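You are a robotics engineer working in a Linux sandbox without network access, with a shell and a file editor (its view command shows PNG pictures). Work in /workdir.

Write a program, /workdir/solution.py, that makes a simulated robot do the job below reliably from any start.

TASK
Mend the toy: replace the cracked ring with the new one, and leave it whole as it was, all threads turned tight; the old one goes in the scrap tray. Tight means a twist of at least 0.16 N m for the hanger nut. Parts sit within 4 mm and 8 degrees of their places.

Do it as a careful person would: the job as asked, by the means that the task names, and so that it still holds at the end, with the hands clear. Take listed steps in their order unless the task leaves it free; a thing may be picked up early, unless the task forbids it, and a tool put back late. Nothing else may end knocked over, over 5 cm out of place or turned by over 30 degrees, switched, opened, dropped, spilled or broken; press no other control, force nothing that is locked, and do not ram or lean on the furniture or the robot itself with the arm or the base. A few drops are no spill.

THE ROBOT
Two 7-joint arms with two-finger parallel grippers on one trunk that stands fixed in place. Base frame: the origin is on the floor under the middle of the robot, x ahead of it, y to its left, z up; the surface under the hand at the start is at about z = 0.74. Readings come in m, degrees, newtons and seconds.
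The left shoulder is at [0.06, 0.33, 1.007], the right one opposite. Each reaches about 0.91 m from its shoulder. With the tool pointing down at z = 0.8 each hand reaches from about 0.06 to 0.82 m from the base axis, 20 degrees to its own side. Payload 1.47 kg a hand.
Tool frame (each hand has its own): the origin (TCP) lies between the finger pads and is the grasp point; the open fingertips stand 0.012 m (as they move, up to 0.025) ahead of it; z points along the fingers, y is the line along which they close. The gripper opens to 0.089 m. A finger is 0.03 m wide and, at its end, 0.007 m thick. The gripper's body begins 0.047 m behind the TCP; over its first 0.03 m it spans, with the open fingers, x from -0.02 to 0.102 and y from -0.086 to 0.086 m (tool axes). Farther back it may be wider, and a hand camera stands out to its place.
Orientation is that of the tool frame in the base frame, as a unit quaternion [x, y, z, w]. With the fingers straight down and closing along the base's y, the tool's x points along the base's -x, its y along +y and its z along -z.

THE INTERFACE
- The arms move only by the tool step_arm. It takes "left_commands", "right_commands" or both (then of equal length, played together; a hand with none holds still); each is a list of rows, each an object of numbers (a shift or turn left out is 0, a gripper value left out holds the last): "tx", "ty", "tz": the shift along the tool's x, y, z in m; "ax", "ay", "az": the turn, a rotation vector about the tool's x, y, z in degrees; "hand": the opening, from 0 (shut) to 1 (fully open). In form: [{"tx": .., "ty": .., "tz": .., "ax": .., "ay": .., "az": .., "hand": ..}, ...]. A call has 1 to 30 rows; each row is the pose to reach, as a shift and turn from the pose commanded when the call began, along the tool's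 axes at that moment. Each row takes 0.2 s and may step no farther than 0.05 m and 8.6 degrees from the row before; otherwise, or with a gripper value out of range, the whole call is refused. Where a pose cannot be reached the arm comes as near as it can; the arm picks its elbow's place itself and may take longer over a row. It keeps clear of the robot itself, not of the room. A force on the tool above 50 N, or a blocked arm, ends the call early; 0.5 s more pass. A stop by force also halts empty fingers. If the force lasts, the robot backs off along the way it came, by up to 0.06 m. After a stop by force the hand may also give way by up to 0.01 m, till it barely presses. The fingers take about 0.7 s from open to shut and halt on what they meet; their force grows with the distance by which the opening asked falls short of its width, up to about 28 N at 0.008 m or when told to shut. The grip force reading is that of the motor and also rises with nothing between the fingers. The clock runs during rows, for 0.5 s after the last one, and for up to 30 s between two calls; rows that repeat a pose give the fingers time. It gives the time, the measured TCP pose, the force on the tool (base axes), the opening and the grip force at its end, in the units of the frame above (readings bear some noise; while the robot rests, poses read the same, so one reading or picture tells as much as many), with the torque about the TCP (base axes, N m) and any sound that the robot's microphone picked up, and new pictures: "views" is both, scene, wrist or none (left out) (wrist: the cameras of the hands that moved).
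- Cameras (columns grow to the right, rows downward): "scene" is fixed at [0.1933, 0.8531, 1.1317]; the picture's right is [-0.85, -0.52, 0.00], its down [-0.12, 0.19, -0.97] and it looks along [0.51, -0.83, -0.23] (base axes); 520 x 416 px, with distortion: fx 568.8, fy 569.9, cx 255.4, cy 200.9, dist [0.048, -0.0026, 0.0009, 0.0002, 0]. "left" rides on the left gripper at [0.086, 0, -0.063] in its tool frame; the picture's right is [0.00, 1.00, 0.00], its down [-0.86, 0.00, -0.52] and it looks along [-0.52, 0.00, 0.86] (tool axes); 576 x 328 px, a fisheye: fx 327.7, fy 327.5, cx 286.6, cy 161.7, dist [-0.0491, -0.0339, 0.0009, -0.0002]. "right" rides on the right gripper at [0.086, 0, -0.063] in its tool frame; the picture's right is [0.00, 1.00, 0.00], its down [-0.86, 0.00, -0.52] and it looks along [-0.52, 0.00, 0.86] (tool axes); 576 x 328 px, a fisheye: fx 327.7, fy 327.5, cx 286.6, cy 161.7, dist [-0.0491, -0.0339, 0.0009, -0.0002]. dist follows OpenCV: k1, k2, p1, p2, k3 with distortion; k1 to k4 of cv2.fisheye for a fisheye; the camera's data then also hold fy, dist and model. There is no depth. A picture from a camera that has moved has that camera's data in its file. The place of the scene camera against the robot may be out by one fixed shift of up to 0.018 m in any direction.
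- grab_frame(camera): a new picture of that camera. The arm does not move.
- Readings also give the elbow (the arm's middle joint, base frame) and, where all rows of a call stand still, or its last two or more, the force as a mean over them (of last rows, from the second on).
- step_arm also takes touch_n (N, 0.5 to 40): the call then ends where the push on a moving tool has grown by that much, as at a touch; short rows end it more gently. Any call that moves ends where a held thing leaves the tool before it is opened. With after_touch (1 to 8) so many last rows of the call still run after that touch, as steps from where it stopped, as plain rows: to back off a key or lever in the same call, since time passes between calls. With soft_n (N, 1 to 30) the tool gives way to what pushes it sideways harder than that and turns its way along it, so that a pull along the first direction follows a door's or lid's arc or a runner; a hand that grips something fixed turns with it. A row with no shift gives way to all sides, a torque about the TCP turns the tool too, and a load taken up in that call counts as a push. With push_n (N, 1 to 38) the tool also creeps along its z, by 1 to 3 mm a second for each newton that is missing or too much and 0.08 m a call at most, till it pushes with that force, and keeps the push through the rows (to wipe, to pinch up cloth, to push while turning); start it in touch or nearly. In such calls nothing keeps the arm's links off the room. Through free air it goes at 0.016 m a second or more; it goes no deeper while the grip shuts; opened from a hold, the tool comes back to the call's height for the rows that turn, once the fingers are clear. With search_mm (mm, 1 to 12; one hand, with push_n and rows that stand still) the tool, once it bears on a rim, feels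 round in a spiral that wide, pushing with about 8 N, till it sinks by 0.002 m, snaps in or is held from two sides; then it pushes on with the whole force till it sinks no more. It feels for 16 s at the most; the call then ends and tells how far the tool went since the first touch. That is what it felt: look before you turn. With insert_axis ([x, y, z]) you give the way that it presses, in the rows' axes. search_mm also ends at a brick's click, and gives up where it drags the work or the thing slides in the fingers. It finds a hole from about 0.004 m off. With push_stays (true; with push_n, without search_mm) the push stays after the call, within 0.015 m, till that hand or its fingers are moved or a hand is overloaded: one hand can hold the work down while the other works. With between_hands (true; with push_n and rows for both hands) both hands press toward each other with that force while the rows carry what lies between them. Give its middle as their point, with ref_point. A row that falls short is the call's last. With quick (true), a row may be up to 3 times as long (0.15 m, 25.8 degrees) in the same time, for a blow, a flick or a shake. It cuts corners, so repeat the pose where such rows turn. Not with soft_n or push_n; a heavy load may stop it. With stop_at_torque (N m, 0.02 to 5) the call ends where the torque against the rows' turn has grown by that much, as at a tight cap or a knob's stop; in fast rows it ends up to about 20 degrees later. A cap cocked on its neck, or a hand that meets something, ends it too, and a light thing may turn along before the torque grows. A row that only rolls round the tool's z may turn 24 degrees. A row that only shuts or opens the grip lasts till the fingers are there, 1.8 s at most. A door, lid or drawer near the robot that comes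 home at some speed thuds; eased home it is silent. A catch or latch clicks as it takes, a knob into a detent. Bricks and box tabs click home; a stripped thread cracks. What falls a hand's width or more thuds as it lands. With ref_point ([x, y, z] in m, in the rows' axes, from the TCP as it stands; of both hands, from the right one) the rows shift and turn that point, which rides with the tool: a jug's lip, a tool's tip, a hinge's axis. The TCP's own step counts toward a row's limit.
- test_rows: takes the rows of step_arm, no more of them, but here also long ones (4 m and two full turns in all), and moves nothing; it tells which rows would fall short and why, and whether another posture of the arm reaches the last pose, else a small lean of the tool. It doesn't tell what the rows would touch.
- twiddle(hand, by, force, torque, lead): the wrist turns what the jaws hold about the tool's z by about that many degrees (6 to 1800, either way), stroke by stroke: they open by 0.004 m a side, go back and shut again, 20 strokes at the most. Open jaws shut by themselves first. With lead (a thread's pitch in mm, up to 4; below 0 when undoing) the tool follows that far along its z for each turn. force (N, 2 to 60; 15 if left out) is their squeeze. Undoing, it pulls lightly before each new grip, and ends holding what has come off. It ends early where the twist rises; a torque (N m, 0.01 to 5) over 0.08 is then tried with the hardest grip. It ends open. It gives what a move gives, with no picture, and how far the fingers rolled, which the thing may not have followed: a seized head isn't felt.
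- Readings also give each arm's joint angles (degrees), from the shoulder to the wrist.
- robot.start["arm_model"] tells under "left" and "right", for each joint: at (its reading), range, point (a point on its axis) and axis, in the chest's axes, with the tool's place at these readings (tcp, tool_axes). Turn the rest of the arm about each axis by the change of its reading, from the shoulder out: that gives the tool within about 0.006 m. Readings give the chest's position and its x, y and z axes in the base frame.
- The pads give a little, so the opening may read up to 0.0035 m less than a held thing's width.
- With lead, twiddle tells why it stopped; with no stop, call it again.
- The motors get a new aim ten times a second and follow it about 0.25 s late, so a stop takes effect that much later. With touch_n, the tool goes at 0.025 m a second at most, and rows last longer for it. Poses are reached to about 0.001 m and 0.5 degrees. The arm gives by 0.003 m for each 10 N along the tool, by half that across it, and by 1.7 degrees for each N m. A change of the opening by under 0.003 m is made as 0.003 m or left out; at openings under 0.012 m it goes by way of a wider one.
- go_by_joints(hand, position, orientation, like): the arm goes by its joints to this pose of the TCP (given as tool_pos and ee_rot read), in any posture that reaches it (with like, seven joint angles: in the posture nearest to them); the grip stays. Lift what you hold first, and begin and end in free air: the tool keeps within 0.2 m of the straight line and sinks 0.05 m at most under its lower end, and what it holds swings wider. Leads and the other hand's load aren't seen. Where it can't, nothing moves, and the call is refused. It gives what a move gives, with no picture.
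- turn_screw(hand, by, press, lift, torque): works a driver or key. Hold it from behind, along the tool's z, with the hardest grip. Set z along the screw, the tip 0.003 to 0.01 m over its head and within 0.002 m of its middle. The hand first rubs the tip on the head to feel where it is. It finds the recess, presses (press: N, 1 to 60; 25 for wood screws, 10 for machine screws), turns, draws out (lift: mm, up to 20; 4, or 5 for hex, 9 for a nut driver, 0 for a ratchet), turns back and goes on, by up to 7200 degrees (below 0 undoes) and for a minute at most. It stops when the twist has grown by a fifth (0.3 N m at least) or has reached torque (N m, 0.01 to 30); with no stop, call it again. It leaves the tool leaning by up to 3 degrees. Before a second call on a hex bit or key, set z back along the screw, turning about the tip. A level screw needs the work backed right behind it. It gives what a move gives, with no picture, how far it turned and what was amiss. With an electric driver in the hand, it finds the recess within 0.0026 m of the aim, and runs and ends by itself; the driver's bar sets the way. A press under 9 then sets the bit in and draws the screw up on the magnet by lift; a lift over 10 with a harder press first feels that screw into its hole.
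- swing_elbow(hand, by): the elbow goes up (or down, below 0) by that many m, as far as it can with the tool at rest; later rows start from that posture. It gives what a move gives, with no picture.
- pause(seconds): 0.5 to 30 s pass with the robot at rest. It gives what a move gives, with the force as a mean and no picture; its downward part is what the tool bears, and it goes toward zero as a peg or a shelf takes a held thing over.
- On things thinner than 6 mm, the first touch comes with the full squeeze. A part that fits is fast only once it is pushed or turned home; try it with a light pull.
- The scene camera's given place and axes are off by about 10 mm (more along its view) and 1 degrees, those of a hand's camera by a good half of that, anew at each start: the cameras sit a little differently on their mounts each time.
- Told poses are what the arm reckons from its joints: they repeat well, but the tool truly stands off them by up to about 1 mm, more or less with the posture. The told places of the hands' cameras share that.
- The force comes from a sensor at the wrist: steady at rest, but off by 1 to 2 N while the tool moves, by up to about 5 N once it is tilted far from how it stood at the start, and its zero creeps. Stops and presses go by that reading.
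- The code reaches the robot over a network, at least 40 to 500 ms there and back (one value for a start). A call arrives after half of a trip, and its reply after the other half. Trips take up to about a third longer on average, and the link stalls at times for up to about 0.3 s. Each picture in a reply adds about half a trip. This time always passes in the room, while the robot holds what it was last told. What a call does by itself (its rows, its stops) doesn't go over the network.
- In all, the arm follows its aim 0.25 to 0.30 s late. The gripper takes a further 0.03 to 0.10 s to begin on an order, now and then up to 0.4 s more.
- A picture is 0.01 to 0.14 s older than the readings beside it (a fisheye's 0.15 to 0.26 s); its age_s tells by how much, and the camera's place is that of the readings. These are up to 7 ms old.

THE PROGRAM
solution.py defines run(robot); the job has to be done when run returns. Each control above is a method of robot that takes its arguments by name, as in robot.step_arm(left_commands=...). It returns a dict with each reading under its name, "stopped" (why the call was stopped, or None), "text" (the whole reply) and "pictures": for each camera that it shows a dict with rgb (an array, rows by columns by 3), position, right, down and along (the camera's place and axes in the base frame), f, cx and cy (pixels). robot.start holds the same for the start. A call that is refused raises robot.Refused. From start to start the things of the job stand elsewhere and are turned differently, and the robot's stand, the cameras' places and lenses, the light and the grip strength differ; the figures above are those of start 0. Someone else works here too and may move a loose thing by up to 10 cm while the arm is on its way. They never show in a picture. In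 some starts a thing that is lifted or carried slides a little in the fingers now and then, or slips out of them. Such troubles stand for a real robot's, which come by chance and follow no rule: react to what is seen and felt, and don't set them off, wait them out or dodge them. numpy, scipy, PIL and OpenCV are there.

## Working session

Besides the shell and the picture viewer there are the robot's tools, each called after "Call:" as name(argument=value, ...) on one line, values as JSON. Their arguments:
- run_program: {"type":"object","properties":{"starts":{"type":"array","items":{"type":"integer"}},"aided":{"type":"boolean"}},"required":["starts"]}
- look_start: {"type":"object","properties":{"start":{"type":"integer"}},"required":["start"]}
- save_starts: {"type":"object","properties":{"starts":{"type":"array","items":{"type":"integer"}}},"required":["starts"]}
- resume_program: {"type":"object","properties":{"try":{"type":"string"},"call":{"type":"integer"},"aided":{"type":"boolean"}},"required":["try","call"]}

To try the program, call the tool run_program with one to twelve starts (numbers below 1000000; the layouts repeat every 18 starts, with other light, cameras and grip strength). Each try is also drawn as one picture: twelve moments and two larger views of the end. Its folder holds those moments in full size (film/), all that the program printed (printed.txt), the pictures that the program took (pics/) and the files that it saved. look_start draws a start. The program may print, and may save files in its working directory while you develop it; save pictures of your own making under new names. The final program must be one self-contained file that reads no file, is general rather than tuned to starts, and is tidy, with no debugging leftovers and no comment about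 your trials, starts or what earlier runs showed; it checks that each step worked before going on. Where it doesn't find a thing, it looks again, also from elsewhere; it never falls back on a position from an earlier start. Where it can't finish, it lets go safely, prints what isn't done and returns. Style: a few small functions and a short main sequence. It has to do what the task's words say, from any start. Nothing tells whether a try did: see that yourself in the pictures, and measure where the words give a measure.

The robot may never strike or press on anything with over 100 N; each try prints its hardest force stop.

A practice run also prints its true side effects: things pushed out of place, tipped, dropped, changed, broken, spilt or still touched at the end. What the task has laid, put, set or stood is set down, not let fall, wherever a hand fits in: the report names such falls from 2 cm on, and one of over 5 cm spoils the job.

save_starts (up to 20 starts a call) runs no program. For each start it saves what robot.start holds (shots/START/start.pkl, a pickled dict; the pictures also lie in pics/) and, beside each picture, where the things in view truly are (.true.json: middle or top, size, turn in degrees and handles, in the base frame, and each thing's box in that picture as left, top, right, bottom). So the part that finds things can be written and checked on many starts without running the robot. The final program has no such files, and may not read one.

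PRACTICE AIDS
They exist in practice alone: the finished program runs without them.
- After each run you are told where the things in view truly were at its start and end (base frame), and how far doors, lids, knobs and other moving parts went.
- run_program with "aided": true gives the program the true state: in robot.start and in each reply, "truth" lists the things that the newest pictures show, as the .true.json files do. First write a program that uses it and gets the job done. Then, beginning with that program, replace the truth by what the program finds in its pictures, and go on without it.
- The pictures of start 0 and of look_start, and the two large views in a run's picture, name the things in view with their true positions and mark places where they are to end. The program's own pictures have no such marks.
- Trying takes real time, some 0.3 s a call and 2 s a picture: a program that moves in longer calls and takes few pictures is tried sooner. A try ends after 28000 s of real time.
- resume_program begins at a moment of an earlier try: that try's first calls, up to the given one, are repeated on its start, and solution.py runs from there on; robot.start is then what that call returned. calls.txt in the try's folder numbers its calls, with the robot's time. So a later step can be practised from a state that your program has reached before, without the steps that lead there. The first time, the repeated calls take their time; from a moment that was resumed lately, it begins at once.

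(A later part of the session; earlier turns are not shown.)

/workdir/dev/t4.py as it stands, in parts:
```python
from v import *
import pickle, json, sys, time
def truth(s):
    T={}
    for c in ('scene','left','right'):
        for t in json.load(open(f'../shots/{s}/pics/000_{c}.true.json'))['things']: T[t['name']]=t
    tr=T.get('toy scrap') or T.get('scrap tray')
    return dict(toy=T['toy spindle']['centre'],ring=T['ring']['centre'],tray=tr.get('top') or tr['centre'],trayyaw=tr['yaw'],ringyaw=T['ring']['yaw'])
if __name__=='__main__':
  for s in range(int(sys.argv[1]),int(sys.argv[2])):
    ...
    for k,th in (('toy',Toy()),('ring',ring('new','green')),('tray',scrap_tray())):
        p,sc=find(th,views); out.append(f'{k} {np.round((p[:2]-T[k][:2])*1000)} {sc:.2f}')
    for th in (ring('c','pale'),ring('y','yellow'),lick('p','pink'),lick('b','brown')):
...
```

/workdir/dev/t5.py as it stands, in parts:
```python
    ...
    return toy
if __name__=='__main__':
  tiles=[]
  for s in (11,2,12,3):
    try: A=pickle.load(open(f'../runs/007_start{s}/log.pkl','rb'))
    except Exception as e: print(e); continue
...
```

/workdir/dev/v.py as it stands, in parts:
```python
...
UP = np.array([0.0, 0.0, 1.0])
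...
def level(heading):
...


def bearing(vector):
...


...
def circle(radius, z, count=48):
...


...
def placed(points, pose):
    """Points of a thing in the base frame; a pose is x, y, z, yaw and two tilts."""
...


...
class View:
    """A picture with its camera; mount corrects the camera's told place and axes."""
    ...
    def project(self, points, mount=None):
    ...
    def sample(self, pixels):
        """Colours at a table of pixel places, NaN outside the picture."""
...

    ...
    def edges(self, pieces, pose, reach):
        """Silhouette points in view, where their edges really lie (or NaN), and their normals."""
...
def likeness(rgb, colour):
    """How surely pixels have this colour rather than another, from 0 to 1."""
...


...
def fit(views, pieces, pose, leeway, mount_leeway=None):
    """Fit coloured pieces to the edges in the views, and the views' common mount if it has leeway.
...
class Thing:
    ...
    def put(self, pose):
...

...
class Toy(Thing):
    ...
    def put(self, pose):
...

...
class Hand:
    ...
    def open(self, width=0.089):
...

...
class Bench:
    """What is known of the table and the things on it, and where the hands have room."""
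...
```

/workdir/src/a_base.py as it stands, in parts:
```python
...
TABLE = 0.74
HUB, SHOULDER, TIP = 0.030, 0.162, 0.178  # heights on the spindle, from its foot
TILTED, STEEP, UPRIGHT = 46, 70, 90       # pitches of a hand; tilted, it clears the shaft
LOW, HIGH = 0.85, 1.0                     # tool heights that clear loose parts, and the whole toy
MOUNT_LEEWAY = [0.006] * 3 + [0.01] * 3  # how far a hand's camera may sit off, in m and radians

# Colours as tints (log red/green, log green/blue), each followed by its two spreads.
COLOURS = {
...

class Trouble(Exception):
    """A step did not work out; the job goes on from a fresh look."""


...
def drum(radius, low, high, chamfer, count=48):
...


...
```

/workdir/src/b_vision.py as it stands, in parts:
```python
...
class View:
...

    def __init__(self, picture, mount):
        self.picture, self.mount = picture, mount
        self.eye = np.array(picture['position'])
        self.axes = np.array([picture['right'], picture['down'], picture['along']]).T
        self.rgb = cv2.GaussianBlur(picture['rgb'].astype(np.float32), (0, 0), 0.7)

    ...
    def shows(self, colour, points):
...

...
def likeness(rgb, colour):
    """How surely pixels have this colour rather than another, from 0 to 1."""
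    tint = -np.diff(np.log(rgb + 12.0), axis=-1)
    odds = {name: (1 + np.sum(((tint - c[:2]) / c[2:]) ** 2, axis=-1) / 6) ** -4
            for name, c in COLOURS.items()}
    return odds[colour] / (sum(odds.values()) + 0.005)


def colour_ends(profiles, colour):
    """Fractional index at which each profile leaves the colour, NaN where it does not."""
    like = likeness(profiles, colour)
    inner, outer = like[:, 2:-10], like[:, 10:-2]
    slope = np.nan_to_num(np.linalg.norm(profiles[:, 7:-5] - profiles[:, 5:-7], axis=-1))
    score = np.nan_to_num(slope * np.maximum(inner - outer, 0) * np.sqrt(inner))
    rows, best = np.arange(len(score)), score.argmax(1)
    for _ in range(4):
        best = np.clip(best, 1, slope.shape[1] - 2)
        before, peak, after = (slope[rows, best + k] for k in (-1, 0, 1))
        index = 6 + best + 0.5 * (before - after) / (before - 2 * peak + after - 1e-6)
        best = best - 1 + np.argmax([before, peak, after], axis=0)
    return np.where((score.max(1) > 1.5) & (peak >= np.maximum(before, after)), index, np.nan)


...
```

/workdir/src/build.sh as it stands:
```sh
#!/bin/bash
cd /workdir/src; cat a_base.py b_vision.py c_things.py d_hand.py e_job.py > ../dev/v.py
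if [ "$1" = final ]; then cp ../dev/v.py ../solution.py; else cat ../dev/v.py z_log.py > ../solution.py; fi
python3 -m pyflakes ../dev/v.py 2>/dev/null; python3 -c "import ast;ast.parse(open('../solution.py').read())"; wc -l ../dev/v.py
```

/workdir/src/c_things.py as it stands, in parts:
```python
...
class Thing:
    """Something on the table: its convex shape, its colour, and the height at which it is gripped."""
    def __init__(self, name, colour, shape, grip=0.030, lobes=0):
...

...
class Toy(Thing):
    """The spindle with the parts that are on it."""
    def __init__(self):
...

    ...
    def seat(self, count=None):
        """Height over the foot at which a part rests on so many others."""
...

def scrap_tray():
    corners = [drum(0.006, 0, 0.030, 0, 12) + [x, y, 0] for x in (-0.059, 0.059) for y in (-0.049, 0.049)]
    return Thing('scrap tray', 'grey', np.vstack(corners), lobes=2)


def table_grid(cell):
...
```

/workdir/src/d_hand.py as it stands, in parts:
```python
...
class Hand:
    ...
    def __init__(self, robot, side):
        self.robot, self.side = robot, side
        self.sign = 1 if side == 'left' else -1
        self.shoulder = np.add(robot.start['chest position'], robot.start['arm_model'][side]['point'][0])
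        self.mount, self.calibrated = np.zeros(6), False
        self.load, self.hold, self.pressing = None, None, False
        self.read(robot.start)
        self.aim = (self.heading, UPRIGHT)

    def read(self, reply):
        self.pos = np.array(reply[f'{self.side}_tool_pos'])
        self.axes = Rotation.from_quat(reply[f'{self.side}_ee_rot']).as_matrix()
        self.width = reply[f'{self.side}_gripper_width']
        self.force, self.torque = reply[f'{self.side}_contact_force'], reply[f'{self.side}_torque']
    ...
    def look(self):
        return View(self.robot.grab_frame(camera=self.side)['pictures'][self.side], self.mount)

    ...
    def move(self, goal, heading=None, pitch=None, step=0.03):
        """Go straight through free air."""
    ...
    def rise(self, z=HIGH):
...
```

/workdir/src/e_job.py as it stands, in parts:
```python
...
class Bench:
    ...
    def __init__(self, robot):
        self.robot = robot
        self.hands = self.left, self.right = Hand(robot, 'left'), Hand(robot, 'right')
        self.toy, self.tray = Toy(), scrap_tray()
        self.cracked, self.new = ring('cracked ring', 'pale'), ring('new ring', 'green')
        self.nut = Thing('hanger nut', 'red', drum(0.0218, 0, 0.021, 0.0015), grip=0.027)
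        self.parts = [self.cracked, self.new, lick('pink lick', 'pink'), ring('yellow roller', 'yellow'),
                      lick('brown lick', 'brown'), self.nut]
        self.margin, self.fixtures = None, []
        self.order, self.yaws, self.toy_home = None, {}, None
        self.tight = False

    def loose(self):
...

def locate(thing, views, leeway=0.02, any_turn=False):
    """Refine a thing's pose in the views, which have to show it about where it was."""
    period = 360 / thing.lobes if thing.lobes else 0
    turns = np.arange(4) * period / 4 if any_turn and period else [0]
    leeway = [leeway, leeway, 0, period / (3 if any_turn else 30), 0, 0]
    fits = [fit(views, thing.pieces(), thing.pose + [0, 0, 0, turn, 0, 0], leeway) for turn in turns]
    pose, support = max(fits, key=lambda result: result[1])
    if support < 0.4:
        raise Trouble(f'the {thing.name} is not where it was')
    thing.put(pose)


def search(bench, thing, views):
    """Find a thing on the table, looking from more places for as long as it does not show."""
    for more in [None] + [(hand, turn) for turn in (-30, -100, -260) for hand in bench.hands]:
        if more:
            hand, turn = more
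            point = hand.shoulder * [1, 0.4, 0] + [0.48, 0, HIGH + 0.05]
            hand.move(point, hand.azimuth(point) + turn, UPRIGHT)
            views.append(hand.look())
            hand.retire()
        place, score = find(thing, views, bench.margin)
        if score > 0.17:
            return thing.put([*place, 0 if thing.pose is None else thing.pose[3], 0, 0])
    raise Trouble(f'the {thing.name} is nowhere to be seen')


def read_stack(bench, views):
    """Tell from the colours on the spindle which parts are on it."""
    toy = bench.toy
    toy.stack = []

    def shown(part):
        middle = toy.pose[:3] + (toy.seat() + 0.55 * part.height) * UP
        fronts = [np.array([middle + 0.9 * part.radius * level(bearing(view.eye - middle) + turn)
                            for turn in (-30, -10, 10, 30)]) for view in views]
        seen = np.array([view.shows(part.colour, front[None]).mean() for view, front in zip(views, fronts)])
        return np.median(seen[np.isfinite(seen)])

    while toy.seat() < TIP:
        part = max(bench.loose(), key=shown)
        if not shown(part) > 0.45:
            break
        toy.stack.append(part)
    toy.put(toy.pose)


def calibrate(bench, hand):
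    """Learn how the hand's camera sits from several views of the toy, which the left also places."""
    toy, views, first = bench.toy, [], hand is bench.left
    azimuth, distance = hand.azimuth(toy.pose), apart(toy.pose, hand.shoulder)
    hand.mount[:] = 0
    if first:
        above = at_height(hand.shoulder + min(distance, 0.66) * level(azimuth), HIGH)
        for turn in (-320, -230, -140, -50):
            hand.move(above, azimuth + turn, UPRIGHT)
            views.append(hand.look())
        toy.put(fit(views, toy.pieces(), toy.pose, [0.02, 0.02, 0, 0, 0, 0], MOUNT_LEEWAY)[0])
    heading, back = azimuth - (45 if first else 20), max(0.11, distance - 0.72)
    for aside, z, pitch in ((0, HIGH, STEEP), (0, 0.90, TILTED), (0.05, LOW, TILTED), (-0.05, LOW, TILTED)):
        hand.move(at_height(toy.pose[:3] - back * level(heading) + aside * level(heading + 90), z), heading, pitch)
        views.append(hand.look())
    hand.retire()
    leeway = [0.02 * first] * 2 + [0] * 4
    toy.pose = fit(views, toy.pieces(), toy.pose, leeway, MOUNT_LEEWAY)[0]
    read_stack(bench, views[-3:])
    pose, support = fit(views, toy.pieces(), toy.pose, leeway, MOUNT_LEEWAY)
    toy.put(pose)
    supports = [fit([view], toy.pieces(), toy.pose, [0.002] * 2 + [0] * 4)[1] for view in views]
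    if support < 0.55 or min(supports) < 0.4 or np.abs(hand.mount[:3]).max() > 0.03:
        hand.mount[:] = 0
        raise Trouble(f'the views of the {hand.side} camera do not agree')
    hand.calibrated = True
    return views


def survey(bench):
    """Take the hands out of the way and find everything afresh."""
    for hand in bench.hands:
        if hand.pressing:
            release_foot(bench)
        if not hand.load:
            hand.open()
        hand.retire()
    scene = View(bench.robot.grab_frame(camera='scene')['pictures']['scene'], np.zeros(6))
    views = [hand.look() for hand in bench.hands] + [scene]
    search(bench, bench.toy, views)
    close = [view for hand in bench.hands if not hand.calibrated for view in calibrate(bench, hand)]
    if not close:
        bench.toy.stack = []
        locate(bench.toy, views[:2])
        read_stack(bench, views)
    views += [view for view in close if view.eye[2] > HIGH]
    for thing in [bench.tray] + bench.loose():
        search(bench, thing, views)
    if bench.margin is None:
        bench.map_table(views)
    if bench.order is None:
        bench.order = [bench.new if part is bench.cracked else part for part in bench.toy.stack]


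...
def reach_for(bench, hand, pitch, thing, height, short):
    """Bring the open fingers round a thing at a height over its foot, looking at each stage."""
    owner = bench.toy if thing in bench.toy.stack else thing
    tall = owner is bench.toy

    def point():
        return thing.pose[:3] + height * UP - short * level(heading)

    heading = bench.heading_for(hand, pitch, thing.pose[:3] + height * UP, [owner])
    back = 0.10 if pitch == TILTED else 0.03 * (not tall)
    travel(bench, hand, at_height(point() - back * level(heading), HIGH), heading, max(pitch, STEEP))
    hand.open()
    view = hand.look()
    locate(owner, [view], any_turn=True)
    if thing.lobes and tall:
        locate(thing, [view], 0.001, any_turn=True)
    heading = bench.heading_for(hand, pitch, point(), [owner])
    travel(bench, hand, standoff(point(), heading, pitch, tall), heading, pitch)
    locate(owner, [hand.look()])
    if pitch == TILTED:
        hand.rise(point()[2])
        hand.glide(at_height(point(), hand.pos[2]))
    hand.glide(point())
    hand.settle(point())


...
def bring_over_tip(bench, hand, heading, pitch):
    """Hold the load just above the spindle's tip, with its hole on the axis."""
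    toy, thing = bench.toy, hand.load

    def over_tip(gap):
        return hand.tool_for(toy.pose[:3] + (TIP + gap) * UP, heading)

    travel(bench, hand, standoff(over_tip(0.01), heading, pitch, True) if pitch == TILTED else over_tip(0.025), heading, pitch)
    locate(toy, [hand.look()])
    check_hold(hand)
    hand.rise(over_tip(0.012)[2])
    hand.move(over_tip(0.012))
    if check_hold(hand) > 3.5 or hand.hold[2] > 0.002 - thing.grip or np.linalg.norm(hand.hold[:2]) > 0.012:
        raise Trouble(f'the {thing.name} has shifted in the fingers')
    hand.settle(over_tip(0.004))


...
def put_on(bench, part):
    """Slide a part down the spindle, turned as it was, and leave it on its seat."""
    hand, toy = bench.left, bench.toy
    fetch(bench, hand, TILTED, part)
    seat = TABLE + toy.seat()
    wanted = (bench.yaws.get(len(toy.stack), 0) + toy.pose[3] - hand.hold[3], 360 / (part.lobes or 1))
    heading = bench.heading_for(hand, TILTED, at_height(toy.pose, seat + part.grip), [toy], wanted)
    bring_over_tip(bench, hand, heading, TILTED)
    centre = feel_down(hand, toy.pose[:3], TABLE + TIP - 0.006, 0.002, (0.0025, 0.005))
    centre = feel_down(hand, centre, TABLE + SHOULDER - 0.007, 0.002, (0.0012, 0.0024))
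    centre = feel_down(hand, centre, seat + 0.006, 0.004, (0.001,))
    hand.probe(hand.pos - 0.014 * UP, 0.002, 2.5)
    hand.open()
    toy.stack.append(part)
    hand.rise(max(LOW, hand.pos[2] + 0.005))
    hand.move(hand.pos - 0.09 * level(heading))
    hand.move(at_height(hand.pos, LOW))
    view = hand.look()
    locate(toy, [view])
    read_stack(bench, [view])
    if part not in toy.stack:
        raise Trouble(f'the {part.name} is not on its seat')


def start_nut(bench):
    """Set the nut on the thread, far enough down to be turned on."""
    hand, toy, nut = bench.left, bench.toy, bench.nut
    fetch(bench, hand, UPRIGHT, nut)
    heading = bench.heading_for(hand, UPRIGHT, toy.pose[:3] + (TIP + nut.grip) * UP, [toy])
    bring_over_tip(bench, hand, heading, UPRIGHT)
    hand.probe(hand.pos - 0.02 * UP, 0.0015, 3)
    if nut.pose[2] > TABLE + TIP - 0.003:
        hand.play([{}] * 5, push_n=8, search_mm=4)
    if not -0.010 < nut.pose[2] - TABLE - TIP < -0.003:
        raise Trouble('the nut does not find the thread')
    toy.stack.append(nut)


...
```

```bash
cd /workdir; cut -c1-210 runs/012_start0/log.txt; wc -l src/*.py
```

```text
   1    1.5  * go_by_joints right  [0.4396, -0.2708, 1.0798] [0.3, -0.3, -0.2] 0.0888  
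   2    8.1  * go_by_joints left  [0.4406, 0.3904, 1.0798] [-0.3, 0.1, -0.1] 0.0888  
   2    8.1  survey
   9   13.3   find toy [0.594, 0.224] 0.33
  28   54.0    stack ['pale', 'pink', 'yellow', 'brown', 'red']
  28   54.0   calibrated left [-0.2, 0.7, 11.3] [0.2, 0.18, 0.3] [0.64, 0.69, 0.8, 0.82] err [-0.1, 0.5, 0.0] yaw 107 true yaw -107.0 tilt 0
  38   74.1    stack ['pale']
  38   74.1   calibrated right [3.0, -1.8, 1.1] [0.87, -0.62, -0.37] [0.8, 0.87, 0.81, 0.75] err [-0.1, 0.5, 0.0] yaw 107 true yaw -107.0 tilt 0
  38   74.1   find scrap tray [0.632, -0.109] 0.36
  38   74.1   find new ring [0.512, 0.005] 0.59
  38   74.1   find pink lick [0.327, 0.01] 0.16
  41   82.8   find pink lick [0.327, 0.01] 0.17
  44   88.6   find pink lick [0.327, 0.01] 0.17
  47   98.0   find pink lick [0.327, 0.01] 0.17
  47   98.0   find yellow roller [0.725, 0.001] 0.07
  50  106.0   find yellow roller [0.725, 0.001] 0.07
  53  111.8   find yellow roller [0.632, 0.327] 0.1
  56  121.3   find yellow roller [0.632, 0.327] 0.1
  59  128.5   find yellow roller [0.632, 0.327] 0.1
  64  148.9   find yellow roller [0.632, 0.326] 0.09
  69  166.5   find yellow roller [0.633, 0.326] 0.08
  69  166.5   TROUBLE survey the yellow roller is nowhere to be seen support [0.8, 0.87, 0.81, 0.75] [[-1.0, -18.0, -6.0, 117.0, -2.0, 81.0, 152.0], [21.0, -19.0, -10.0, 117.0, -4.0, 81.0, -147.0]]
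  69  166.5  survey
  76  172.6   find toy [0.59, 0.225] 0.36
  76  172.6   locate toy [0.5852, 0.2229] 0.6 err [0.2, -0.1, 0.0] yaw 107 true yaw -107.0 tilt 0
  76  172.6   stack ['pale', 'pink', 'yellow', 'brown', 'red']
  76  172.6   find scrap tray [0.637, -0.108] 0.33
  76  172.6   find new ring [0.515, 0.008] 0.5
  76  172.6  mend
  76  172.6   make_room
  76  172.6   undo_nut
  76  172.6    hold_foot
  77  175.8     reach_for right 46 toy 0.037 0.022
  77  175.8      travel right [0.4652, 0.2007, 1.0] 10.47 70
  80  181.4      locate toy [0.5856, 0.2241] 0.68 err [0.6, 1.1, 0.0] yaw 107 true yaw -107.0 tilt 0
  80  181.4      travel right [0.4758, 0.2017, 0.85] 11.51 46
  85  193.2      locate toy [0.5851, 0.2237] 0.66 err [0.1, 0.7, 0.0] yaw 107 true yaw -107.0 tilt 0
  91  208.8     * step_arm right stopped in row 4 (right hand): the force on the tool changed by as much as was asked; the comma [0.5638, 0.2194, 0.7732] [-0.1, 0.7, -0.2] 0.064  
  92  212.6     * step_arm right  [0.5663, 0.2238, 0.7727] [-1.7, -2.0, 20.1] 0.0629  
  92  212.6    reach_for left 90 hanger nut 0.027 0
  92  212.6     travel left [0.5851, 0.2237, 1.0] -31.45 90
  95  216.7      TROUBLE locate the toy is not where it was support [0.6, 0.68, 0.66, 0.36] [[8.0, 12.0, 4.0, 97.0, -1.0, 72.0, 160.0], [56.0, 55.0, -7.0, 79.0, -67.0, 24.0, -81.0]]
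  95  216.7  survey
  97  221.9   release_foot
  98  224.2    * step_arm right stopped in row 4 (right hand): the held thing left the tool; the commanded pose is now the meas [0.5663, 0.2194, 0.7728] [-0.6, 0.5, -0.1] 0.064  
 107  237.8   find toy [0.592, 0.226] 0.33
 107  237.8   locate toy [0.5875, 0.2248] 0.63 err [0.5, -0.2, 0.0] yaw 107 true yaw -107.0 tilt 0
 107  237.8   stack ['pale', 'pink', 'yellow', 'brown', 'red']
 107  237.8   find scrap tray [0.64, -0.108] 0.33
 107  237.8   find new ring [0.515, 0.009] 0.5
 107  237.8  mend
 107  237.8   make_room
 107  237.8   undo_nut
 107  237.8    hold_foot
 108  240.8     reach_for right 46 toy 0.037 0.022
 108  240.8      travel right [0.4676, 0.2027, 1.0] 10.44 70
 111  246.5      locate toy [0.5881, 0.2259] 0.66 err [1.1, 0.9, 0.0] yaw 107 true yaw -107.0 tilt 0
 111  246.5      travel right [0.4784, 0.2036, 0.85] 11.46 46
 115  257.1      locate toy [0.5875, 0.2263] 0.68 err [0.5, 1.3, 0.0] yaw 107 true yaw -107.0 tilt 0
 122  274.0     * step_arm right stopped in row 4 (right hand): the force on the tool changed by as much as was asked; the comma [0.5666, 0.222, 0.7731] [-0.1, 0.5, -0.3] 0.064  
 123  277.8     * step_arm right  [0.5701, 0.2254, 0.7728] [-2.3, -2.6, 20.2] 0.0624  
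 123  277.8    reach_for left 90 hanger nut 0.027 0
 123  277.8     travel left [0.5875, 0.2263, 1.0] -36.13 90
 126  281.8      TROUBLE locate the toy is not where it was support [0.63, 0.66, 0.68, 0.37] [[7.0, 12.0, 5.0, 96.0, -1.0, 72.0, 156.0], [60.0, 56.0, -14.0, 78.0, -57.0, 22.0, -86.0]]
   70 src/a_base.py
  117 src/b_vision.py
   92 src/c_things.py
  154 src/d_hand.py
  545 src/e_job.py
   71 src/z_log.py
 1049 total
```

```bash
cd /workdir/dev; cat > show.py <<'E'
from v import *
import pickle, sys, glob
from PIL import Image
class R: 
    start=pickle.load(open('/workdir/shots/0/start.pkl','rb'))
def load(run):
    d=glob.glob(f'/workdir/runs/{run}*')[0]; L=pickle.load(open(d+'/log.pkl','rb')); return L
def bench_at(e):
    b=Bench(R); T={t.name:t for t in b.parts+[b.toy,b.tray]}
    b.toy.stack=[T[n] for n in e['stack']]
    for n,p in e['poses'].items(): T[n].pose=p
    return b,T
def view_of(L,e,mount=None):
    if e['cam']=='scene': return View(e['pic'],np.zeros(6))
    last=[x for x in L['pics'] if x['cam']==e['cam']][-1]
    return View(e['pic'],last['hand']['mount'].copy() if mount is None else mount)
def draw(view,items,zoom=1):
    im=cv2.resize(view.picture['rgb'],None,fx=zoom,fy=zoom,interpolation=cv2.INTER_CUBIC)
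    pt=lambda q: tuple(np.round(q*zoom+(zoom-1)/2).astype(int))
    for pieces,pose in items:
        for rim,found,n in view.edges(pieces,pose,3):
            for q,f in zip(view.project(placed(rim,pose)),found):
                ok=np.isfinite(f[0]) and np.linalg.norm(f-q)<1.2
                cv2.circle(im,pt(q),1 if zoom>1 else 0,(0,255,255) if ok else (255,0,255),-1)
    return im
def sheet(ims,cols,out='/workdir/my/z.png'):
    h=max(i.shape[0] for i in ims); w=max(i.shape[1] for i in ims)
    ims=[np.pad(i,((0,h-i.shape[0]),(0,w-i.shape[1]),(0,0))) for i in ims]; ims+= [ims[0]*0]*(-len(ims)%cols)
    Image.fromarray(np.vstack([np.hstack(ims[i:i+cols]) for i in range(0,len(ims),cols)])).save(out)
if __name__=='__main__':
    L=load(sys.argv[1]); ns=list(map(int,sys.argv[2:])); ims=[]
    for e in L['pics']:
        if e['n'] in ns:
            im=e['pic']['rgb'].copy(); cv2.putText(im,str(e['n']),(5,20),0,0.7,(255,0,255),2); ims.append(im)
    if not ns: print([(e['n'],e['cam'][0]) for e in L['pics']])
    else: sheet(ims,3)
E
python3 show.py 012; cat > t6.py <<'E'
from show import *
L=load('012'); ims=[]
for e in L['pics']:
    if e['n'] in (23,33,35,37,85,95):
        b,T=bench_at([x for x in L['pics'] if x['n']==95][0]); v=view_of(L,e)
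        p,q=fit([v],b.toy.pieces(),b.toy.pose,[.02,.02,0,0,0,0]); print(e['n'],q,p)
        b.toy.put(p)
        for part in b.toy.stack:
            m=part.pose[:3]+0.55*part.height*UP; fr=np.array([m+0.9*part.radius*level(bearing(v.eye-m)+t) for t in (-30,-10,10,30)])
            rgb=v.sample(v.project(fr[None]))[0]; print('  ',part.colour,np.round(rgb.mean(0)),np.round(-np.diff(np.log(rgb+12)).mean(0),2),np.round(likeness(rgb,part.colour),2))
        ims.append(draw(v,[(b.toy.pieces(),p)],2)[:,300:850])
sheet(ims,3)
E
python3 t6.py
```

```text
[(7, 's'), (8, 'l'), (9, 'r'), (12, 'l'), (14, 'l'), (16, 'l'), (18, 'l'), (20, 'l'), (22, 'l'), (24, 'l'), (26, 'l'), (30, 'r'), (32, 'r'), (34, 'r'), (36, 'r'), (40, 'l'), (43, 'r'), (46, 'l'), (49, 'l'), (52, 'r'), (55, 'l'), (58, 'r'), (62, 'l'), (67, 'r'), (74, 's'), (75, 'l'), (76, 'r'), (80, 'r'), (85, 'r'), (95, 'l'), (105, 's'), (106, 'l'), (107, 'r'), (111, 'r'), (115, 'r'), (126, 'l')]
85 0.657252293040344 [0.5851295  0.22373199 0.74       0.         0.         0.        ]
   pale [81. 99. 65.] [-0.17  0.37] [0.72 0.67 0.66 0.51]
   pink [172. 126. 104.] [0.3  0.19] [0.78 0.39 0.1  0.3 ]
   yellow [160. 116.  21.] [0.3  1.36] [0.99 0.99 0.99 0.99]
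   brown [nan nan nan] [nan nan] [nan nan nan nan]
   red [nan nan nan] [nan nan] [nan nan nan nan]
95 0.35667790246121256 [0.58712635 0.22610349 0.74       0.         0.         0.        ]
   pale [100.  82.  72.] [0.19 0.11] [0.01 0.   0.   0.  ]
   pink [136. 105.  92.] [0.25 0.12] [0.82 0.82 0.65 0.54]
   yellow [125.  94.  43.] [0.25 0.64] [0.3  0.85 0.78 0.07]
   brown [90. 62. 48.] [0.32 0.21] [0.67 0.46 0.21 0.2 ]
   red [163.  49.  46.] [1.06 0.05] [0.99 0.99 0.99 0.99]
```

View /workdir/my/z.png

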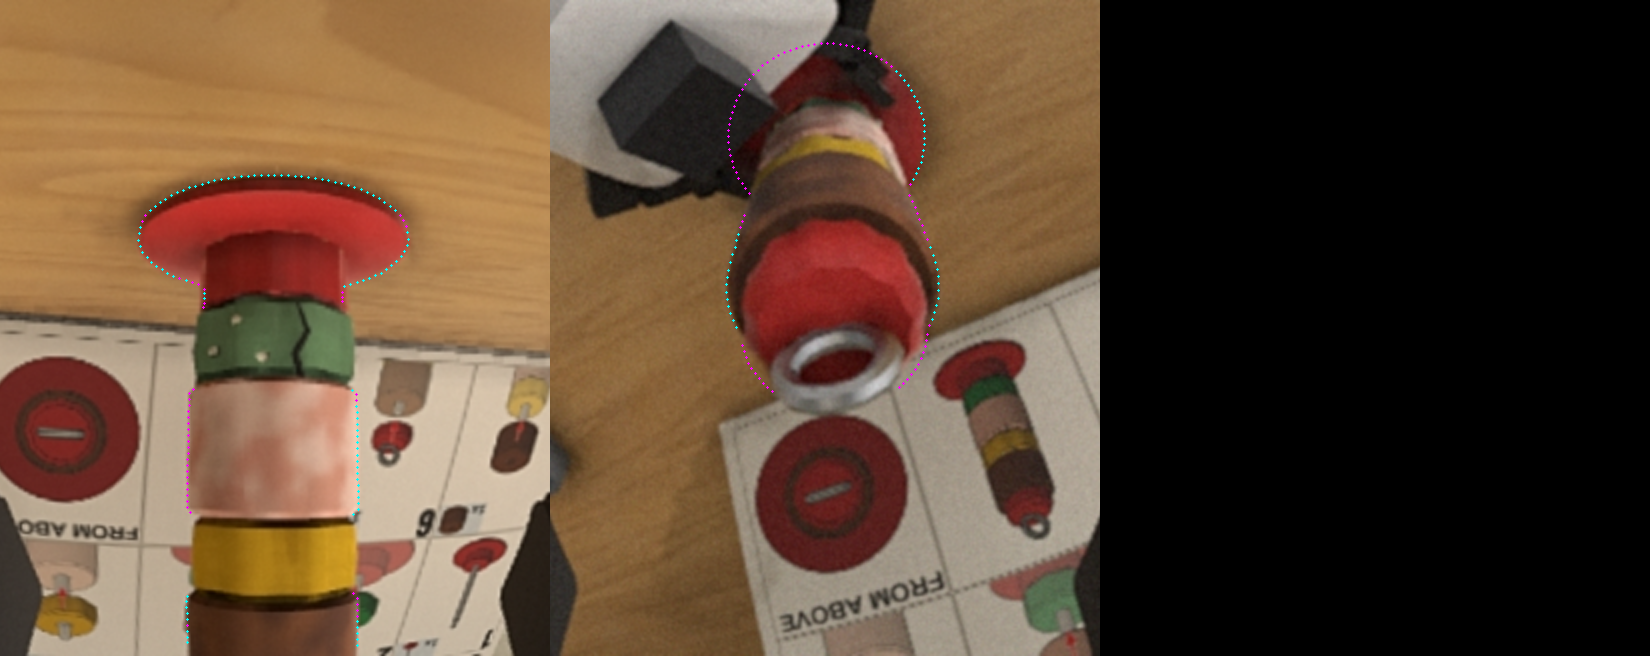

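```bash
cd /workdir/dev; cat > t7.py <<'E'
from show import *
from t4 import truth
np.set_printoptions(precision=2,suppress=True,linewidth=200)
def woodof(v):
    g=table_grid(0.01); g=g[(g[...,0]>0.42)&(g[...,0]<0.7)&(abs(g[...,1]-0.15)<0.4)]
    rgb=v.sample(v.project(g[None]))[0]; rgb=rgb[np.isfinite(rgb[:,0])]
    if len(rgb)<50: return np.full(3,np.nan)
    return np.median(rgb,0)
def feat(rgb): l=np.log(rgb+12); return np.r_[-np.diff(l),l[1]]
L=load('012')
for c in ('left','right'): print(c,[tuple(np.round(feat(woodof(view_of(L,e))),2).tolist()) for e in L['pics'] if e['cam']==c])
rows={k:[] for k in ('wood','red','pale','pink','yellow','brown','green','grey')}
for s in range(36):
    st=pickle.load(open(f'../shots/{s}/start.pkl','rb')); T=truth(s)
    for c in ('left','right','scene'):
        v=View(st['pictures'][c],np.zeros(6)); w=feat(woodof(v)); rows['wood'].append((c,w,w))
        toy=Toy(); p,q=fit([v],toy.pieces()[:2],np.r_[T['toy'][:2],TABLE,0,0,0],[.02,.02,0.0,0,0,0])
        d=level(bearing(v.eye-p[:3]))
        P={'red':p[:3]+0.038*d+0.005*UP,'pale':p[:3]+0.025*d+0.043*UP,'pink':p[:3]+0.026*d+0.077*UP,'yellow':p[:3]+0.025*d+0.111*UP,'brown':p[:3]+0.026*d+0.145*UP,'green':np.array(T['ring']),'grey':np.r_[T['tray'][:2],0.76]}
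        for k,x in P.items():
            rgb=v.sample(v.project((x+circle(0.006,0,8))[None]))[0].mean(0)
            if np.isfinite(rgb[0]) and q>0.3: rows[k].append((c,feat(rgb),feat(rgb)-w))
for k,r in rows.items():
    for cams in (('left','right'),('scene',)):
        A=np.array([x[1] for x in r if x[0] in cams]); B=np.array([x[2] for x in r if x[0] in cams])
        sp=lambda A:(np.percentile(A,84,axis=0)-np.percentile(A,16,axis=0))/2
        print(k,cams[0],len(A),'raw',np.median(A,0),sp(A),'rel',np.median(B,0),sp(B), *((A.min(0),A.max(0)) if k=='wood' else ()))
ims=[cv2.resize(e['pic']['rgb'][170:328,200:380],None,fx=5,fy=5,interpolation=cv2.INTER_CUBIC) for e in L['pics'] if e['n'] in (22,32)]
sheet(ims,2)
E
python3 t7.py
```

```text
left [(0.25, 0.46000000834465027, 5.039999961853027), (0.23999999463558197, 0.3499999940395355, 5.010000228881836), (0.2199999988079071, 0.3499999940395355, 5.130000114440918), (0.23999999463558197, 0.4000000059604645, 5.010000228881836), (0.2800000011920929, 0.3799999952316284, 4.760000228881836), (0.25, 0.4300000071525574, 5.03000020980835), (0.23999999463558197, 0.4300000071525574, 4.989999771118164), (0.2199999988079071, 0.3700000047683716, 5.0), (0.25, 0.41999998688697815, 4.989999771118164), (0.25999999046325684, 0.41999998688697815, 4.880000114440918), (0.23999999463558197, 0.41999998688697815, 4.989999771118164), (0.25999999046325684, 0.41999998688697815, 4.900000095367432), (0.23999999463558197, 0.41999998688697815, 4.989999771118164), (0.2199999988079071, 0.3400000035762787, 5.099999904632568), (0.25, 0.44999998807907104, 5.050000190734863), (0.27000001072883606, 0.4099999964237213, 4.730000019073486), (0.25, 0.44999998807907104, 5.039999961853027), (0.25999999046325684, 0.4099999964237213, 4.789999961853027)]
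right [(0.2800000011920929, 0.46000000834465027, 5.159999847412109), (0.2800000011920929, 0.4000000059604645, 5.019999980926514), (0.25999999046325684, 0.38999998569488525, 5.010000228881836), (0.25999999046325684, 0.4099999964237213, 4.949999809265137), (0.25, 0.3400000035762787, 5.039999961853027), (0.2800000011920929, 0.4399999976158142, 5.119999885559082), (0.2800000011920929, 0.4399999976158142, 5.070000171661377), (0.2800000011920929, 0.3499999940395355, 5.099999904632568), (0.25, 0.3700000047683716, 5.130000114440918), (0.2800000011920929, 0.4699999988079071, 5.119999885559082), (0.2800000011920929, 0.47999998927116394, 4.989999771118164), (0.2800000011920929, 0.46000000834465027, 4.96999979019165), (0.2800000011920929, 0.46000000834465027, 5.099999904632568), (0.2800000011920929, 0.47999998927116394, 4.980000019073486), (0.2800000011920929, 0.46000000834465027, 5.010000228881836)]
wood left 72 raw [0.21 0.4  5.1 ] [0.03 0.04 0.1 ] rel [0.21 0.4  5.1 ] [0.03 0.04 0.1 ] [0.12 0.25 4.84] [0.28 0.47 5.31]
wood scene 36 raw [0.17 0.29 4.94] [0.03 0.07 0.15] rel [0.17 0.29 4.94] [0.03 0.07 0.15] [0.08 0.17 4.66] [0.27 0.45 5.27]
red left 72 raw [0.89 0.05 4.4 ] [0.07 0.03 0.13] rel [ 0.7  -0.35 -0.72] [0.05 0.02 0.08]
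red scene 35 raw [0.94 0.06 3.93] [0.06 0.03 0.16] rel [ 0.76 -0.23 -0.99] [0.05 0.06 0.1 ]
pale left 72 raw [-0.17  0.28  4.88] [0.05 0.04 0.13] rel [-0.4  -0.13 -0.24] [0.04 0.04 0.11]
pale scene 35 raw [-0.23  0.3   4.48] [0.03 0.03 0.27] rel [-0.4   0.03 -0.46] [0.03 0.08 0.22]
pink left 72 raw [0.21 0.11 5.15] [0.05 0.04 0.16] rel [-0.01 -0.3   0.06] [0.04 0.04 0.16]
pink scene 35 raw [0.21 0.12 4.79] [0.07 0.04 0.28] rel [ 0.05 -0.14 -0.19] [0.07 0.09 0.26]
yellow left 72 raw [0.2  1.22 5.08] [0.04 0.1  0.15] rel [-0.01  0.8  -0.02] [0.02 0.11 0.14]
yellow scene 35 raw [0.22 1.26 4.68] [0.04 0.1  0.26] rel [ 0.05  0.99 -0.24] [0.04 0.12 0.21]
brown left 72 raw [0.39 0.33 4.28] [0.04 0.06 0.16] rel [ 0.18 -0.07 -0.8 ] [0.02 0.05 0.18]
brown scene 35 raw [0.37 0.3  3.95] [0.03 0.05 0.26] rel [ 0.2   0.02 -1.01] [0.02 0.07 0.24]
green left 72 raw [-0.8   0.56  5.02] [0.04 0.04 0.2 ] rel [-1.01  0.15 -0.07] [0.02 0.03 0.16]
green scene 35 raw [-0.73  0.56  4.44] [0.4  0.1  0.24] rel [-0.91  0.26 -0.5 ] [0.39 0.15 0.26]
grey left 72 raw [-0.04 -0.01  4.89] [0.04 0.04 0.11] rel [-0.25 -0.41 -0.2 ] [0.01 0.02 0.03]
grey scene 35 raw [-0.04 -0.01  4.61] [0.04 0.04 0.17] rel [-0.23 -0.3  -0.3 ] [0.03 0.05 0.12]
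```

View /workdir/my/z.png

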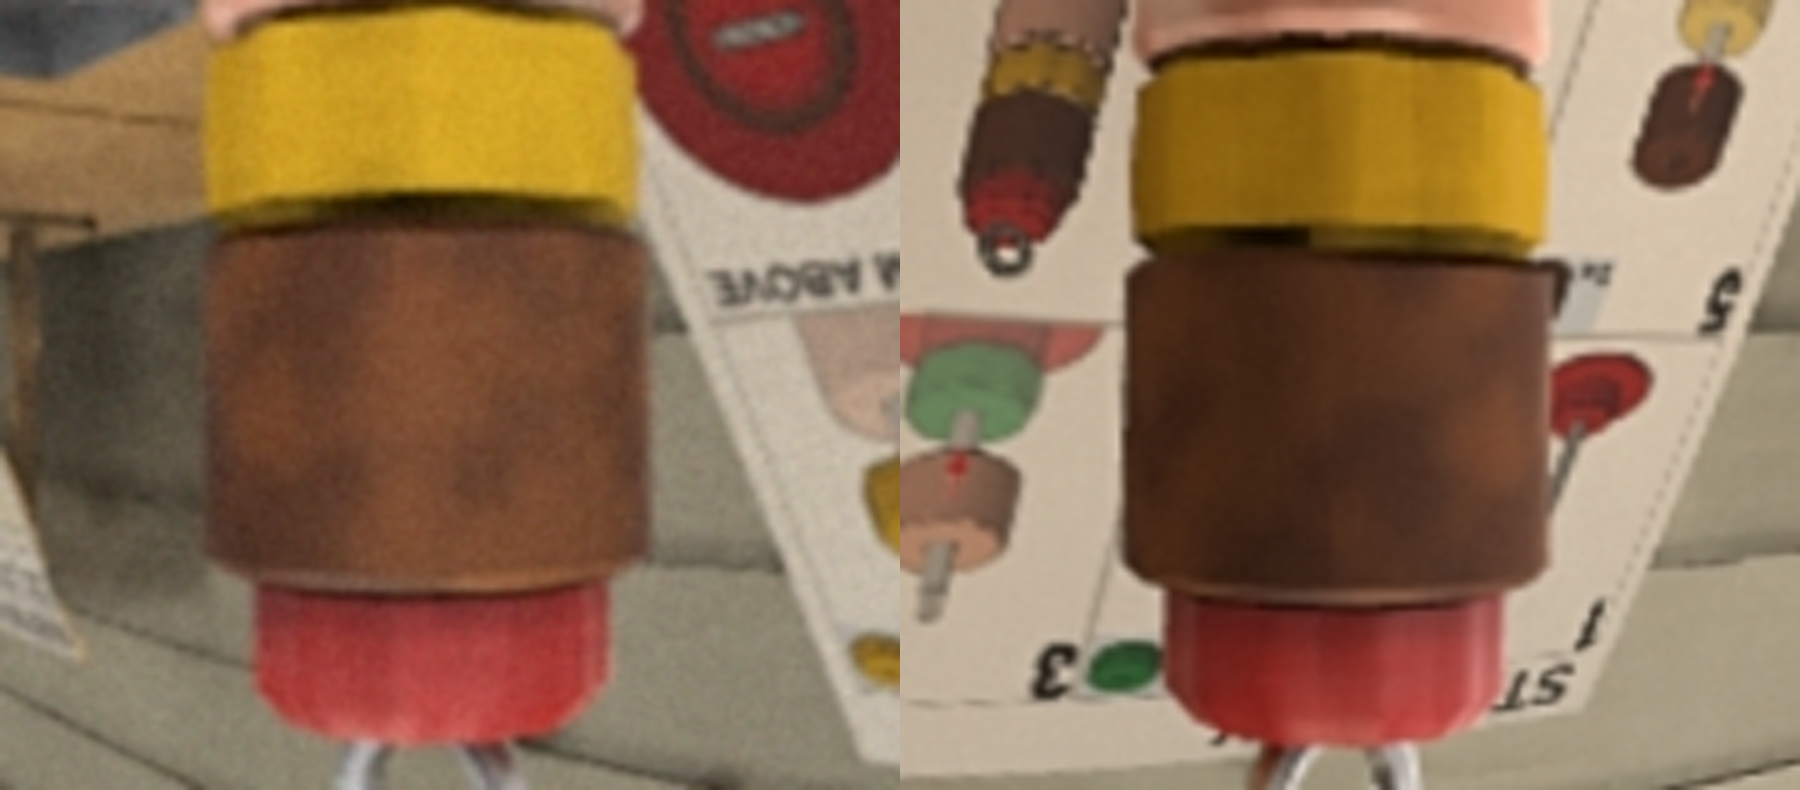

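```bash
cd /workdir/src; cat > ed.py <<'E'
def sub(f,a,b,n=1):
    s=open(f).read(); assert s.count(a)>=1,(f,a); open(f,'w').write(s.replace(a,b) if n==0 else s.replace(a,b,n))
def swap(f,start,end,new):
    s=open(f).read(); a=s.index(start); b=s.index(end,a+1) if end else len(s); open(f,'w').write(s[:a]+new+s[b:])
E
python3 - <<'E'
from ed import *
swap('a_base.py','# Colours as','class Trouble','''# Colours as log red/green, log green/blue and log green, followed by the spread of each.
WOOD_RGB = (190, 152, 98)
COLOURS = {
    'wood': (0.21, 0.40, 5.0, 0.06, 0.08, 0.30), 'paper': (0.02, 0.15, 5.0, 0.05, 0.06, 0.50),
    'grey': (-0.04, -0.01, 4.7, 0.06, 0.07, 0.70), 'red': (1.00, 0.05, 4.2, 0.28, 0.15, 0.50),
    'green': (-0.80, 0.55, 4.7, 0.25, 0.16, 0.55), 'pale': (-0.25, 0.27, 4.7, 0.12, 0.10, 0.45),
    'pink': (0.22, 0.11, 5.0, 0.09, 0.07, 0.40), 'yellow': (0.20, 1.25, 4.9, 0.10, 0.30, 0.50),
    'brown': (0.41, 0.32, 4.1, 0.12, 0.12, 0.35),
}


''')
f='b_vision.py'
sub(f,"def __init__(self, picture, mount):\n        self.picture, self.mount = picture, mount","def __init__(self, picture, mount=np.zeros(6), gains=1):\n        self.picture, self.mount = picture, mount")
sub(f,"cv2.GaussianBlur(picture['rgb'].astype(np.float32),","cv2.GaussianBlur((picture['rgb'] * gains).astype(np.float32),")
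swap(f,"    tint = -np.diff","def colour_ends",'''    logs = np.log(rgb + 12.0)
    tint = np.concatenate([-np.diff(logs, axis=-1), logs[..., 1:2]], axis=-1)
    odds = {name: (1 + np.sum(((tint - c[:3]) / c[3:]) ** 2, axis=-1) / 8) ** -5 for name, c in COLOURS.items()}
    return odds[colour] / (sum(odds.values()) + 0.002)


''')
f='d_hand.py'
sub(f,"[self.side], self.mount)","[self.side], self.mount, self.gains)")
sub(f,"        self.aim = (self.heading, UPRIGHT)\n\n    def read","""        self.aim = (self.heading, UPRIGHT)
        view = View(robot.start['pictures'][side])
        table = np.vstack([[0.55, self.pos[1], 0] + circle(radius, TABLE) for radius in (0.04, 0.08, 0.12)])
        self.gains = WOOD_RGB / np.nanmedian(view.sample(view.project(table[None])), axis=(0, 1))

    def read""")
f='e_job.py'
sub(f,"Thing('hanger nut', 'red', drum(0.0218, 0, 0.021, 0.0015), grip=0.027)","hanger_nut()")
sub('c_things.py',"def scrap_tray():","def hanger_nut():\n    return Thing('hanger nut', 'red', np.vstack([drum(0.0218, 0, 0.016, 0.001), circle(0.014, 0.022)]), grip=0.027)\n\n\ndef scrap_tray():")
sub(f,"def locate(thing, views, leeway=0.02, any_turn=False):","def locate(thing, views, leeway=0.02, any_turn=False, needed=0.4):")
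sub(f,"if support < 0.4:\n        raise Trouble(f'the {thing.name} is not","if support < needed:\n        raise Trouble(f'the {thing.name} is not")
sub(f,"score > 0.17","score > 0.2")
swap(f,"def read_stack","def calibrate",'''def seated(toy, part, views):
    """How clearly the views show the part's colour on the spindle, right above the known stack."""
    middle, seen = toy.pose[:3] + (toy.seat() + 0.5 * part.height) * UP, []
    for view in views:
        front = [0.9 * part.radius * level(bearing(view.eye - middle) + turn) for turn in (-30, -10, 10, 30)]
        seen.append(view.shows(part.colour, middle + np.array([front])).mean())
    return np.median([value for value in seen if np.isfinite(value)] or [0])


def read_stack(bench, views):
    """Tell from the colours on the spindle which parts are on it."""
    toy = bench.toy
    toy.stack = []
    while toy.seat() < TIP:
        part = max(bench.loose(), key=lambda part: seated(toy, part, views))
        if seated(toy, part, views) < 0.4:
            break
        toy.stack.append(part)
    toy.put(toy.pose)


''')
sub(f,"""    toy.pose = fit(views, toy.pieces(), toy.pose, leeway, MOUNT_LEEWAY)[0]
    read_stack(bench, views[-3:])
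""","""    toy.put(fit(views, toy.pieces(), toy.pose, leeway, MOUNT_LEEWAY)[0])
    if first:
        read_stack(bench, views[-4:])
""")
swap(f,"    scene = View(","    for thing in [bench.tray]",'''    scene = View(bench.robot.grab_frame(camera='scene')['pictures']['scene'])
    views = [hand.look() for hand in bench.hands] + [scene]
    bench.toy.stack = []
    search(bench, bench.toy, views)
    if bench.left.calibrated:
        locate(bench.toy, views[:1 + bench.right.calibrated], needed=0.3)
        read_stack(bench, views)
    for hand in bench.hands:
        if not hand.calibrated:
            views += [view for view in calibrate(bench, hand) if view.eye[2] > HIGH]
''')
sub(f,"    locate(owner, [view], any_turn=True)\n","    needed = 0.15 if bench.right.pressing and tall else 0.4\n    locate(owner, [view], any_turn=True, needed=needed)\n")
sub(f,"locate(owner, [hand.look()])","locate(owner, [hand.look()], needed=needed)")
sub(f,"    locate(toy, [hand.look()])\n    check_hold","    locate(toy, [hand.look()], needed=0.15 if bench.right.pressing else 0.4)\n    check_hold")
swap(f,"    toy.stack.append(part)\n    hand.rise(max(LOW","def start_nut",'''    hand.rise(max(LOW, hand.pos[2] + 0.005))
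    hand.move(hand.pos - 0.10 * level(heading))
    if seated(toy, part, [hand.look()]) < 0.4:
        raise Trouble(f'the {part.name} is not on its seat')
    toy.stack.append(part)


''')
E
./build.sh; cd ../dev; sed -i 's/View(st\[.pictures.\]\[c\],np.zeros(6)) for c in (.left.,.right.,.scene.)\]/View(st["pictures"][c],gains=1 if c=="scene" else Hand(type("R",(),dict(start=st)),c).gains) for c in ("left","right","scene")]/; s/find(th,views)/find(th,views,None)/' t4.py; python3 t4.py 18 36
```

```text
987 ../dev/v.py
18 | toy [ 4. -9.] 0.40 | ring [  5. -10.] 0.58 | tray [ 12. -19.] 0.46 | pale 0.07 | yellow 0.16 | pink 0.13 | brown 0.15 | 1.1
19 | toy [ 1. -3.] 0.33 | ring [ 2. -0.] 0.55 | tray [6. 5.] 0.41 | pale 0.10 | yellow 0.13 | pink 0.11 | brown 0.13 | 1.1
20 | toy [ 2. -7.] 0.21 | ring [ 3. -7.] 0.31 | tray [ 7. -8.] 0.33 | pale 0.09 | yellow 0.16 | pink 0.10 | brown 0.14 | 1.1
21 | toy [2. 7.] 0.31 | ring [5. 6.] 0.63 | tray [9. 8.] 0.50 | pale 0.09 | yellow 0.09 | pink 0.13 | brown 0.15 | 1.1
22 | toy [ 1. -6.] 0.38 | ring [ 5. -3.] 0.47 | tray [ 7. -7.] 0.54 | pale 0.11 | yellow 0.11 | pink 0.13 | brown 0.09 | 1.1
23 | toy [-0.  0.] 0.31 | ring [-0. -1.] 0.51 | tray [ 6. -3.] 0.52 | pale 0.10 | yellow 0.10 | pink 0.12 | brown 0.12 | 1.1
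24 | toy [-0.  2.] 0.30 | ring [0. 1.] 0.34 | tray [2. 4.] 0.41 | pale 0.10 | yellow 0.11 | pink 0.13 | brown 0.15 | 1.1
25 | toy [  8. -11.] 0.30 | ring [  7. -11.] 0.49 | tray [  9. -15.] 0.52 | pale 0.09 | yellow 0.10 | pink 0.12 | brown 0.12 | 1.1
26 | toy [-5. -2.] 0.28 | ring [-3. -4.] 0.47 | tray [ 1. -8.] 0.45 | pale 0.06 | yellow 0.11 | pink 0.11 | brown 0.15 | 1.1
27 | toy [-7. -5.] 0.23 | ring [-2. -4.] 0.37 | tray [ 9. -6.] 0.26 | pale 0.05 | yellow 0.17 | pink 0.12 | brown 0.08 | 1.1
28 | toy [3. 3.] 0.35 | ring [7. 5.] 0.41 | tray [ 9. -4.] 0.46 | pale 0.08 | yellow 0.11 | pink 0.13 | brown 0.16 | 1.1
29 | toy [-3. -8.] 0.32 | ring [  3. -11.] 0.41 | tray [ 7. -5.] 0.41 | pale 0.08 | yellow 0.12 | pink 0.09 | brown 0.12 | 1.1
30 | toy [-3. -2.] 0.32 | ring [ 1. -3.] 0.57 | tray [ 3. -5.] 0.54 | pale 0.06 | yellow 0.12 | pink 0.13 | brown 0.14 | 1.2
31 | toy [ 2. -6.] 0.26 | ring [ 5. -8.] 0.51 | tray [  4. -12.] 0.51 | pale 0.09 | yellow 0.10 | pink 0.15 | brown 0.11 | 1.2
32 | toy [-11.  -0.] 0.28 | ring [-9.  0.] 0.50 | tray [-3.  2.] 0.55 | pale 0.10 | yellow 0.09 | pink 0.11 | brown 0.10 | 1.2
33 | toy [-2. -3.] 0.28 | ring [ 4. -1.] 0.30 | tray [ 5. -4.] 0.51 | pale 0.10 | yellow 0.11 | pink 0.11 | brown 0.14 | 1.1
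34 | toy [3. 2.] 0.32 | ring [5. 3.] 0.58 | tray [12.  2.] 0.59 | pale 0.05 | yellow 0.10 | pink 0.10 | brown 0.15 | 1.1
35 | toy [-0. -9.] 0.37 | ring [-2. -3.] 0.44 | tray [-2. -9.] 0.35 | pale 0.12 | yellow 0.16 | pink 0.12 | brown 0.12 | 1.2
```

Call:
run_program(starts=[0], aided=true)

```text
start 0: the program ran to its end; ended at 546 s after 193 calls; force stops 0; side effects: toy old is still touched; picture: runs/013_start0/film.png
truly, at the start (base frame, m): toy spindle middle [0.585, 0.223, 0.829], turned -107.0 degrees; ring middle [0.511, 0.005, 0.753], turned -67.0 degrees; pink salt lick middle [0.585, 0.223, 0.817], turned -107.0 degrees; yellow roller middle [0.585, 0.223, 0.851], turned -107.0 degrees; brown molasses lick middle [0.585, 0.223, 0.885], turned -107.0 degrees; hanger nut middle [0.585, 0.223, 0.93], turned -107.0 degrees; cracked ring middle [0.585, 0.223, 0.783], turned -107.0 degrees; toy scrap top [0.625, -0.1, 0.744], turned -90.0 degrees; scrap tray middle [0.625, -0.1, 0.755], turned -90.0 degrees
truly, at the end (base frame, m): toy spindle middle [0.585, 0.227, 0.829], turned -95.0 degrees; ring middle [0.511, 0.005, 0.753], turned -67.0 degrees; pink salt lick middle [0.411, 0.3, 0.761], turned -112.0 degrees; yellow roller middle [0.53, 0.521, 0.753], turned -68.0 degrees; brown molasses lick middle [0.63, 0.42, 0.761], turned -90.0 degrees; hanger nut middle [0.512, 0.398, 0.763], turned -111.0 degrees; cracked ring middle [0.404, 0.114, 0.932], turned -84.0 degrees; toy scrap top [0.625, -0.1, 0.744], turned -90.0 degrees; scrap tray middle [0.625, -0.1, 0.755], turned -90.0 degrees; stall toy leaflet middle [0.82, 0.275, 0.873], turned -96.0 degrees
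Looking again: the scrap tray is not where it was.
Looking again: the right hand fell short.
Looking again: the right hand fell short.
Not done: the cracked ring is not in the tray; the toy is not whole; the nut is not tight
```

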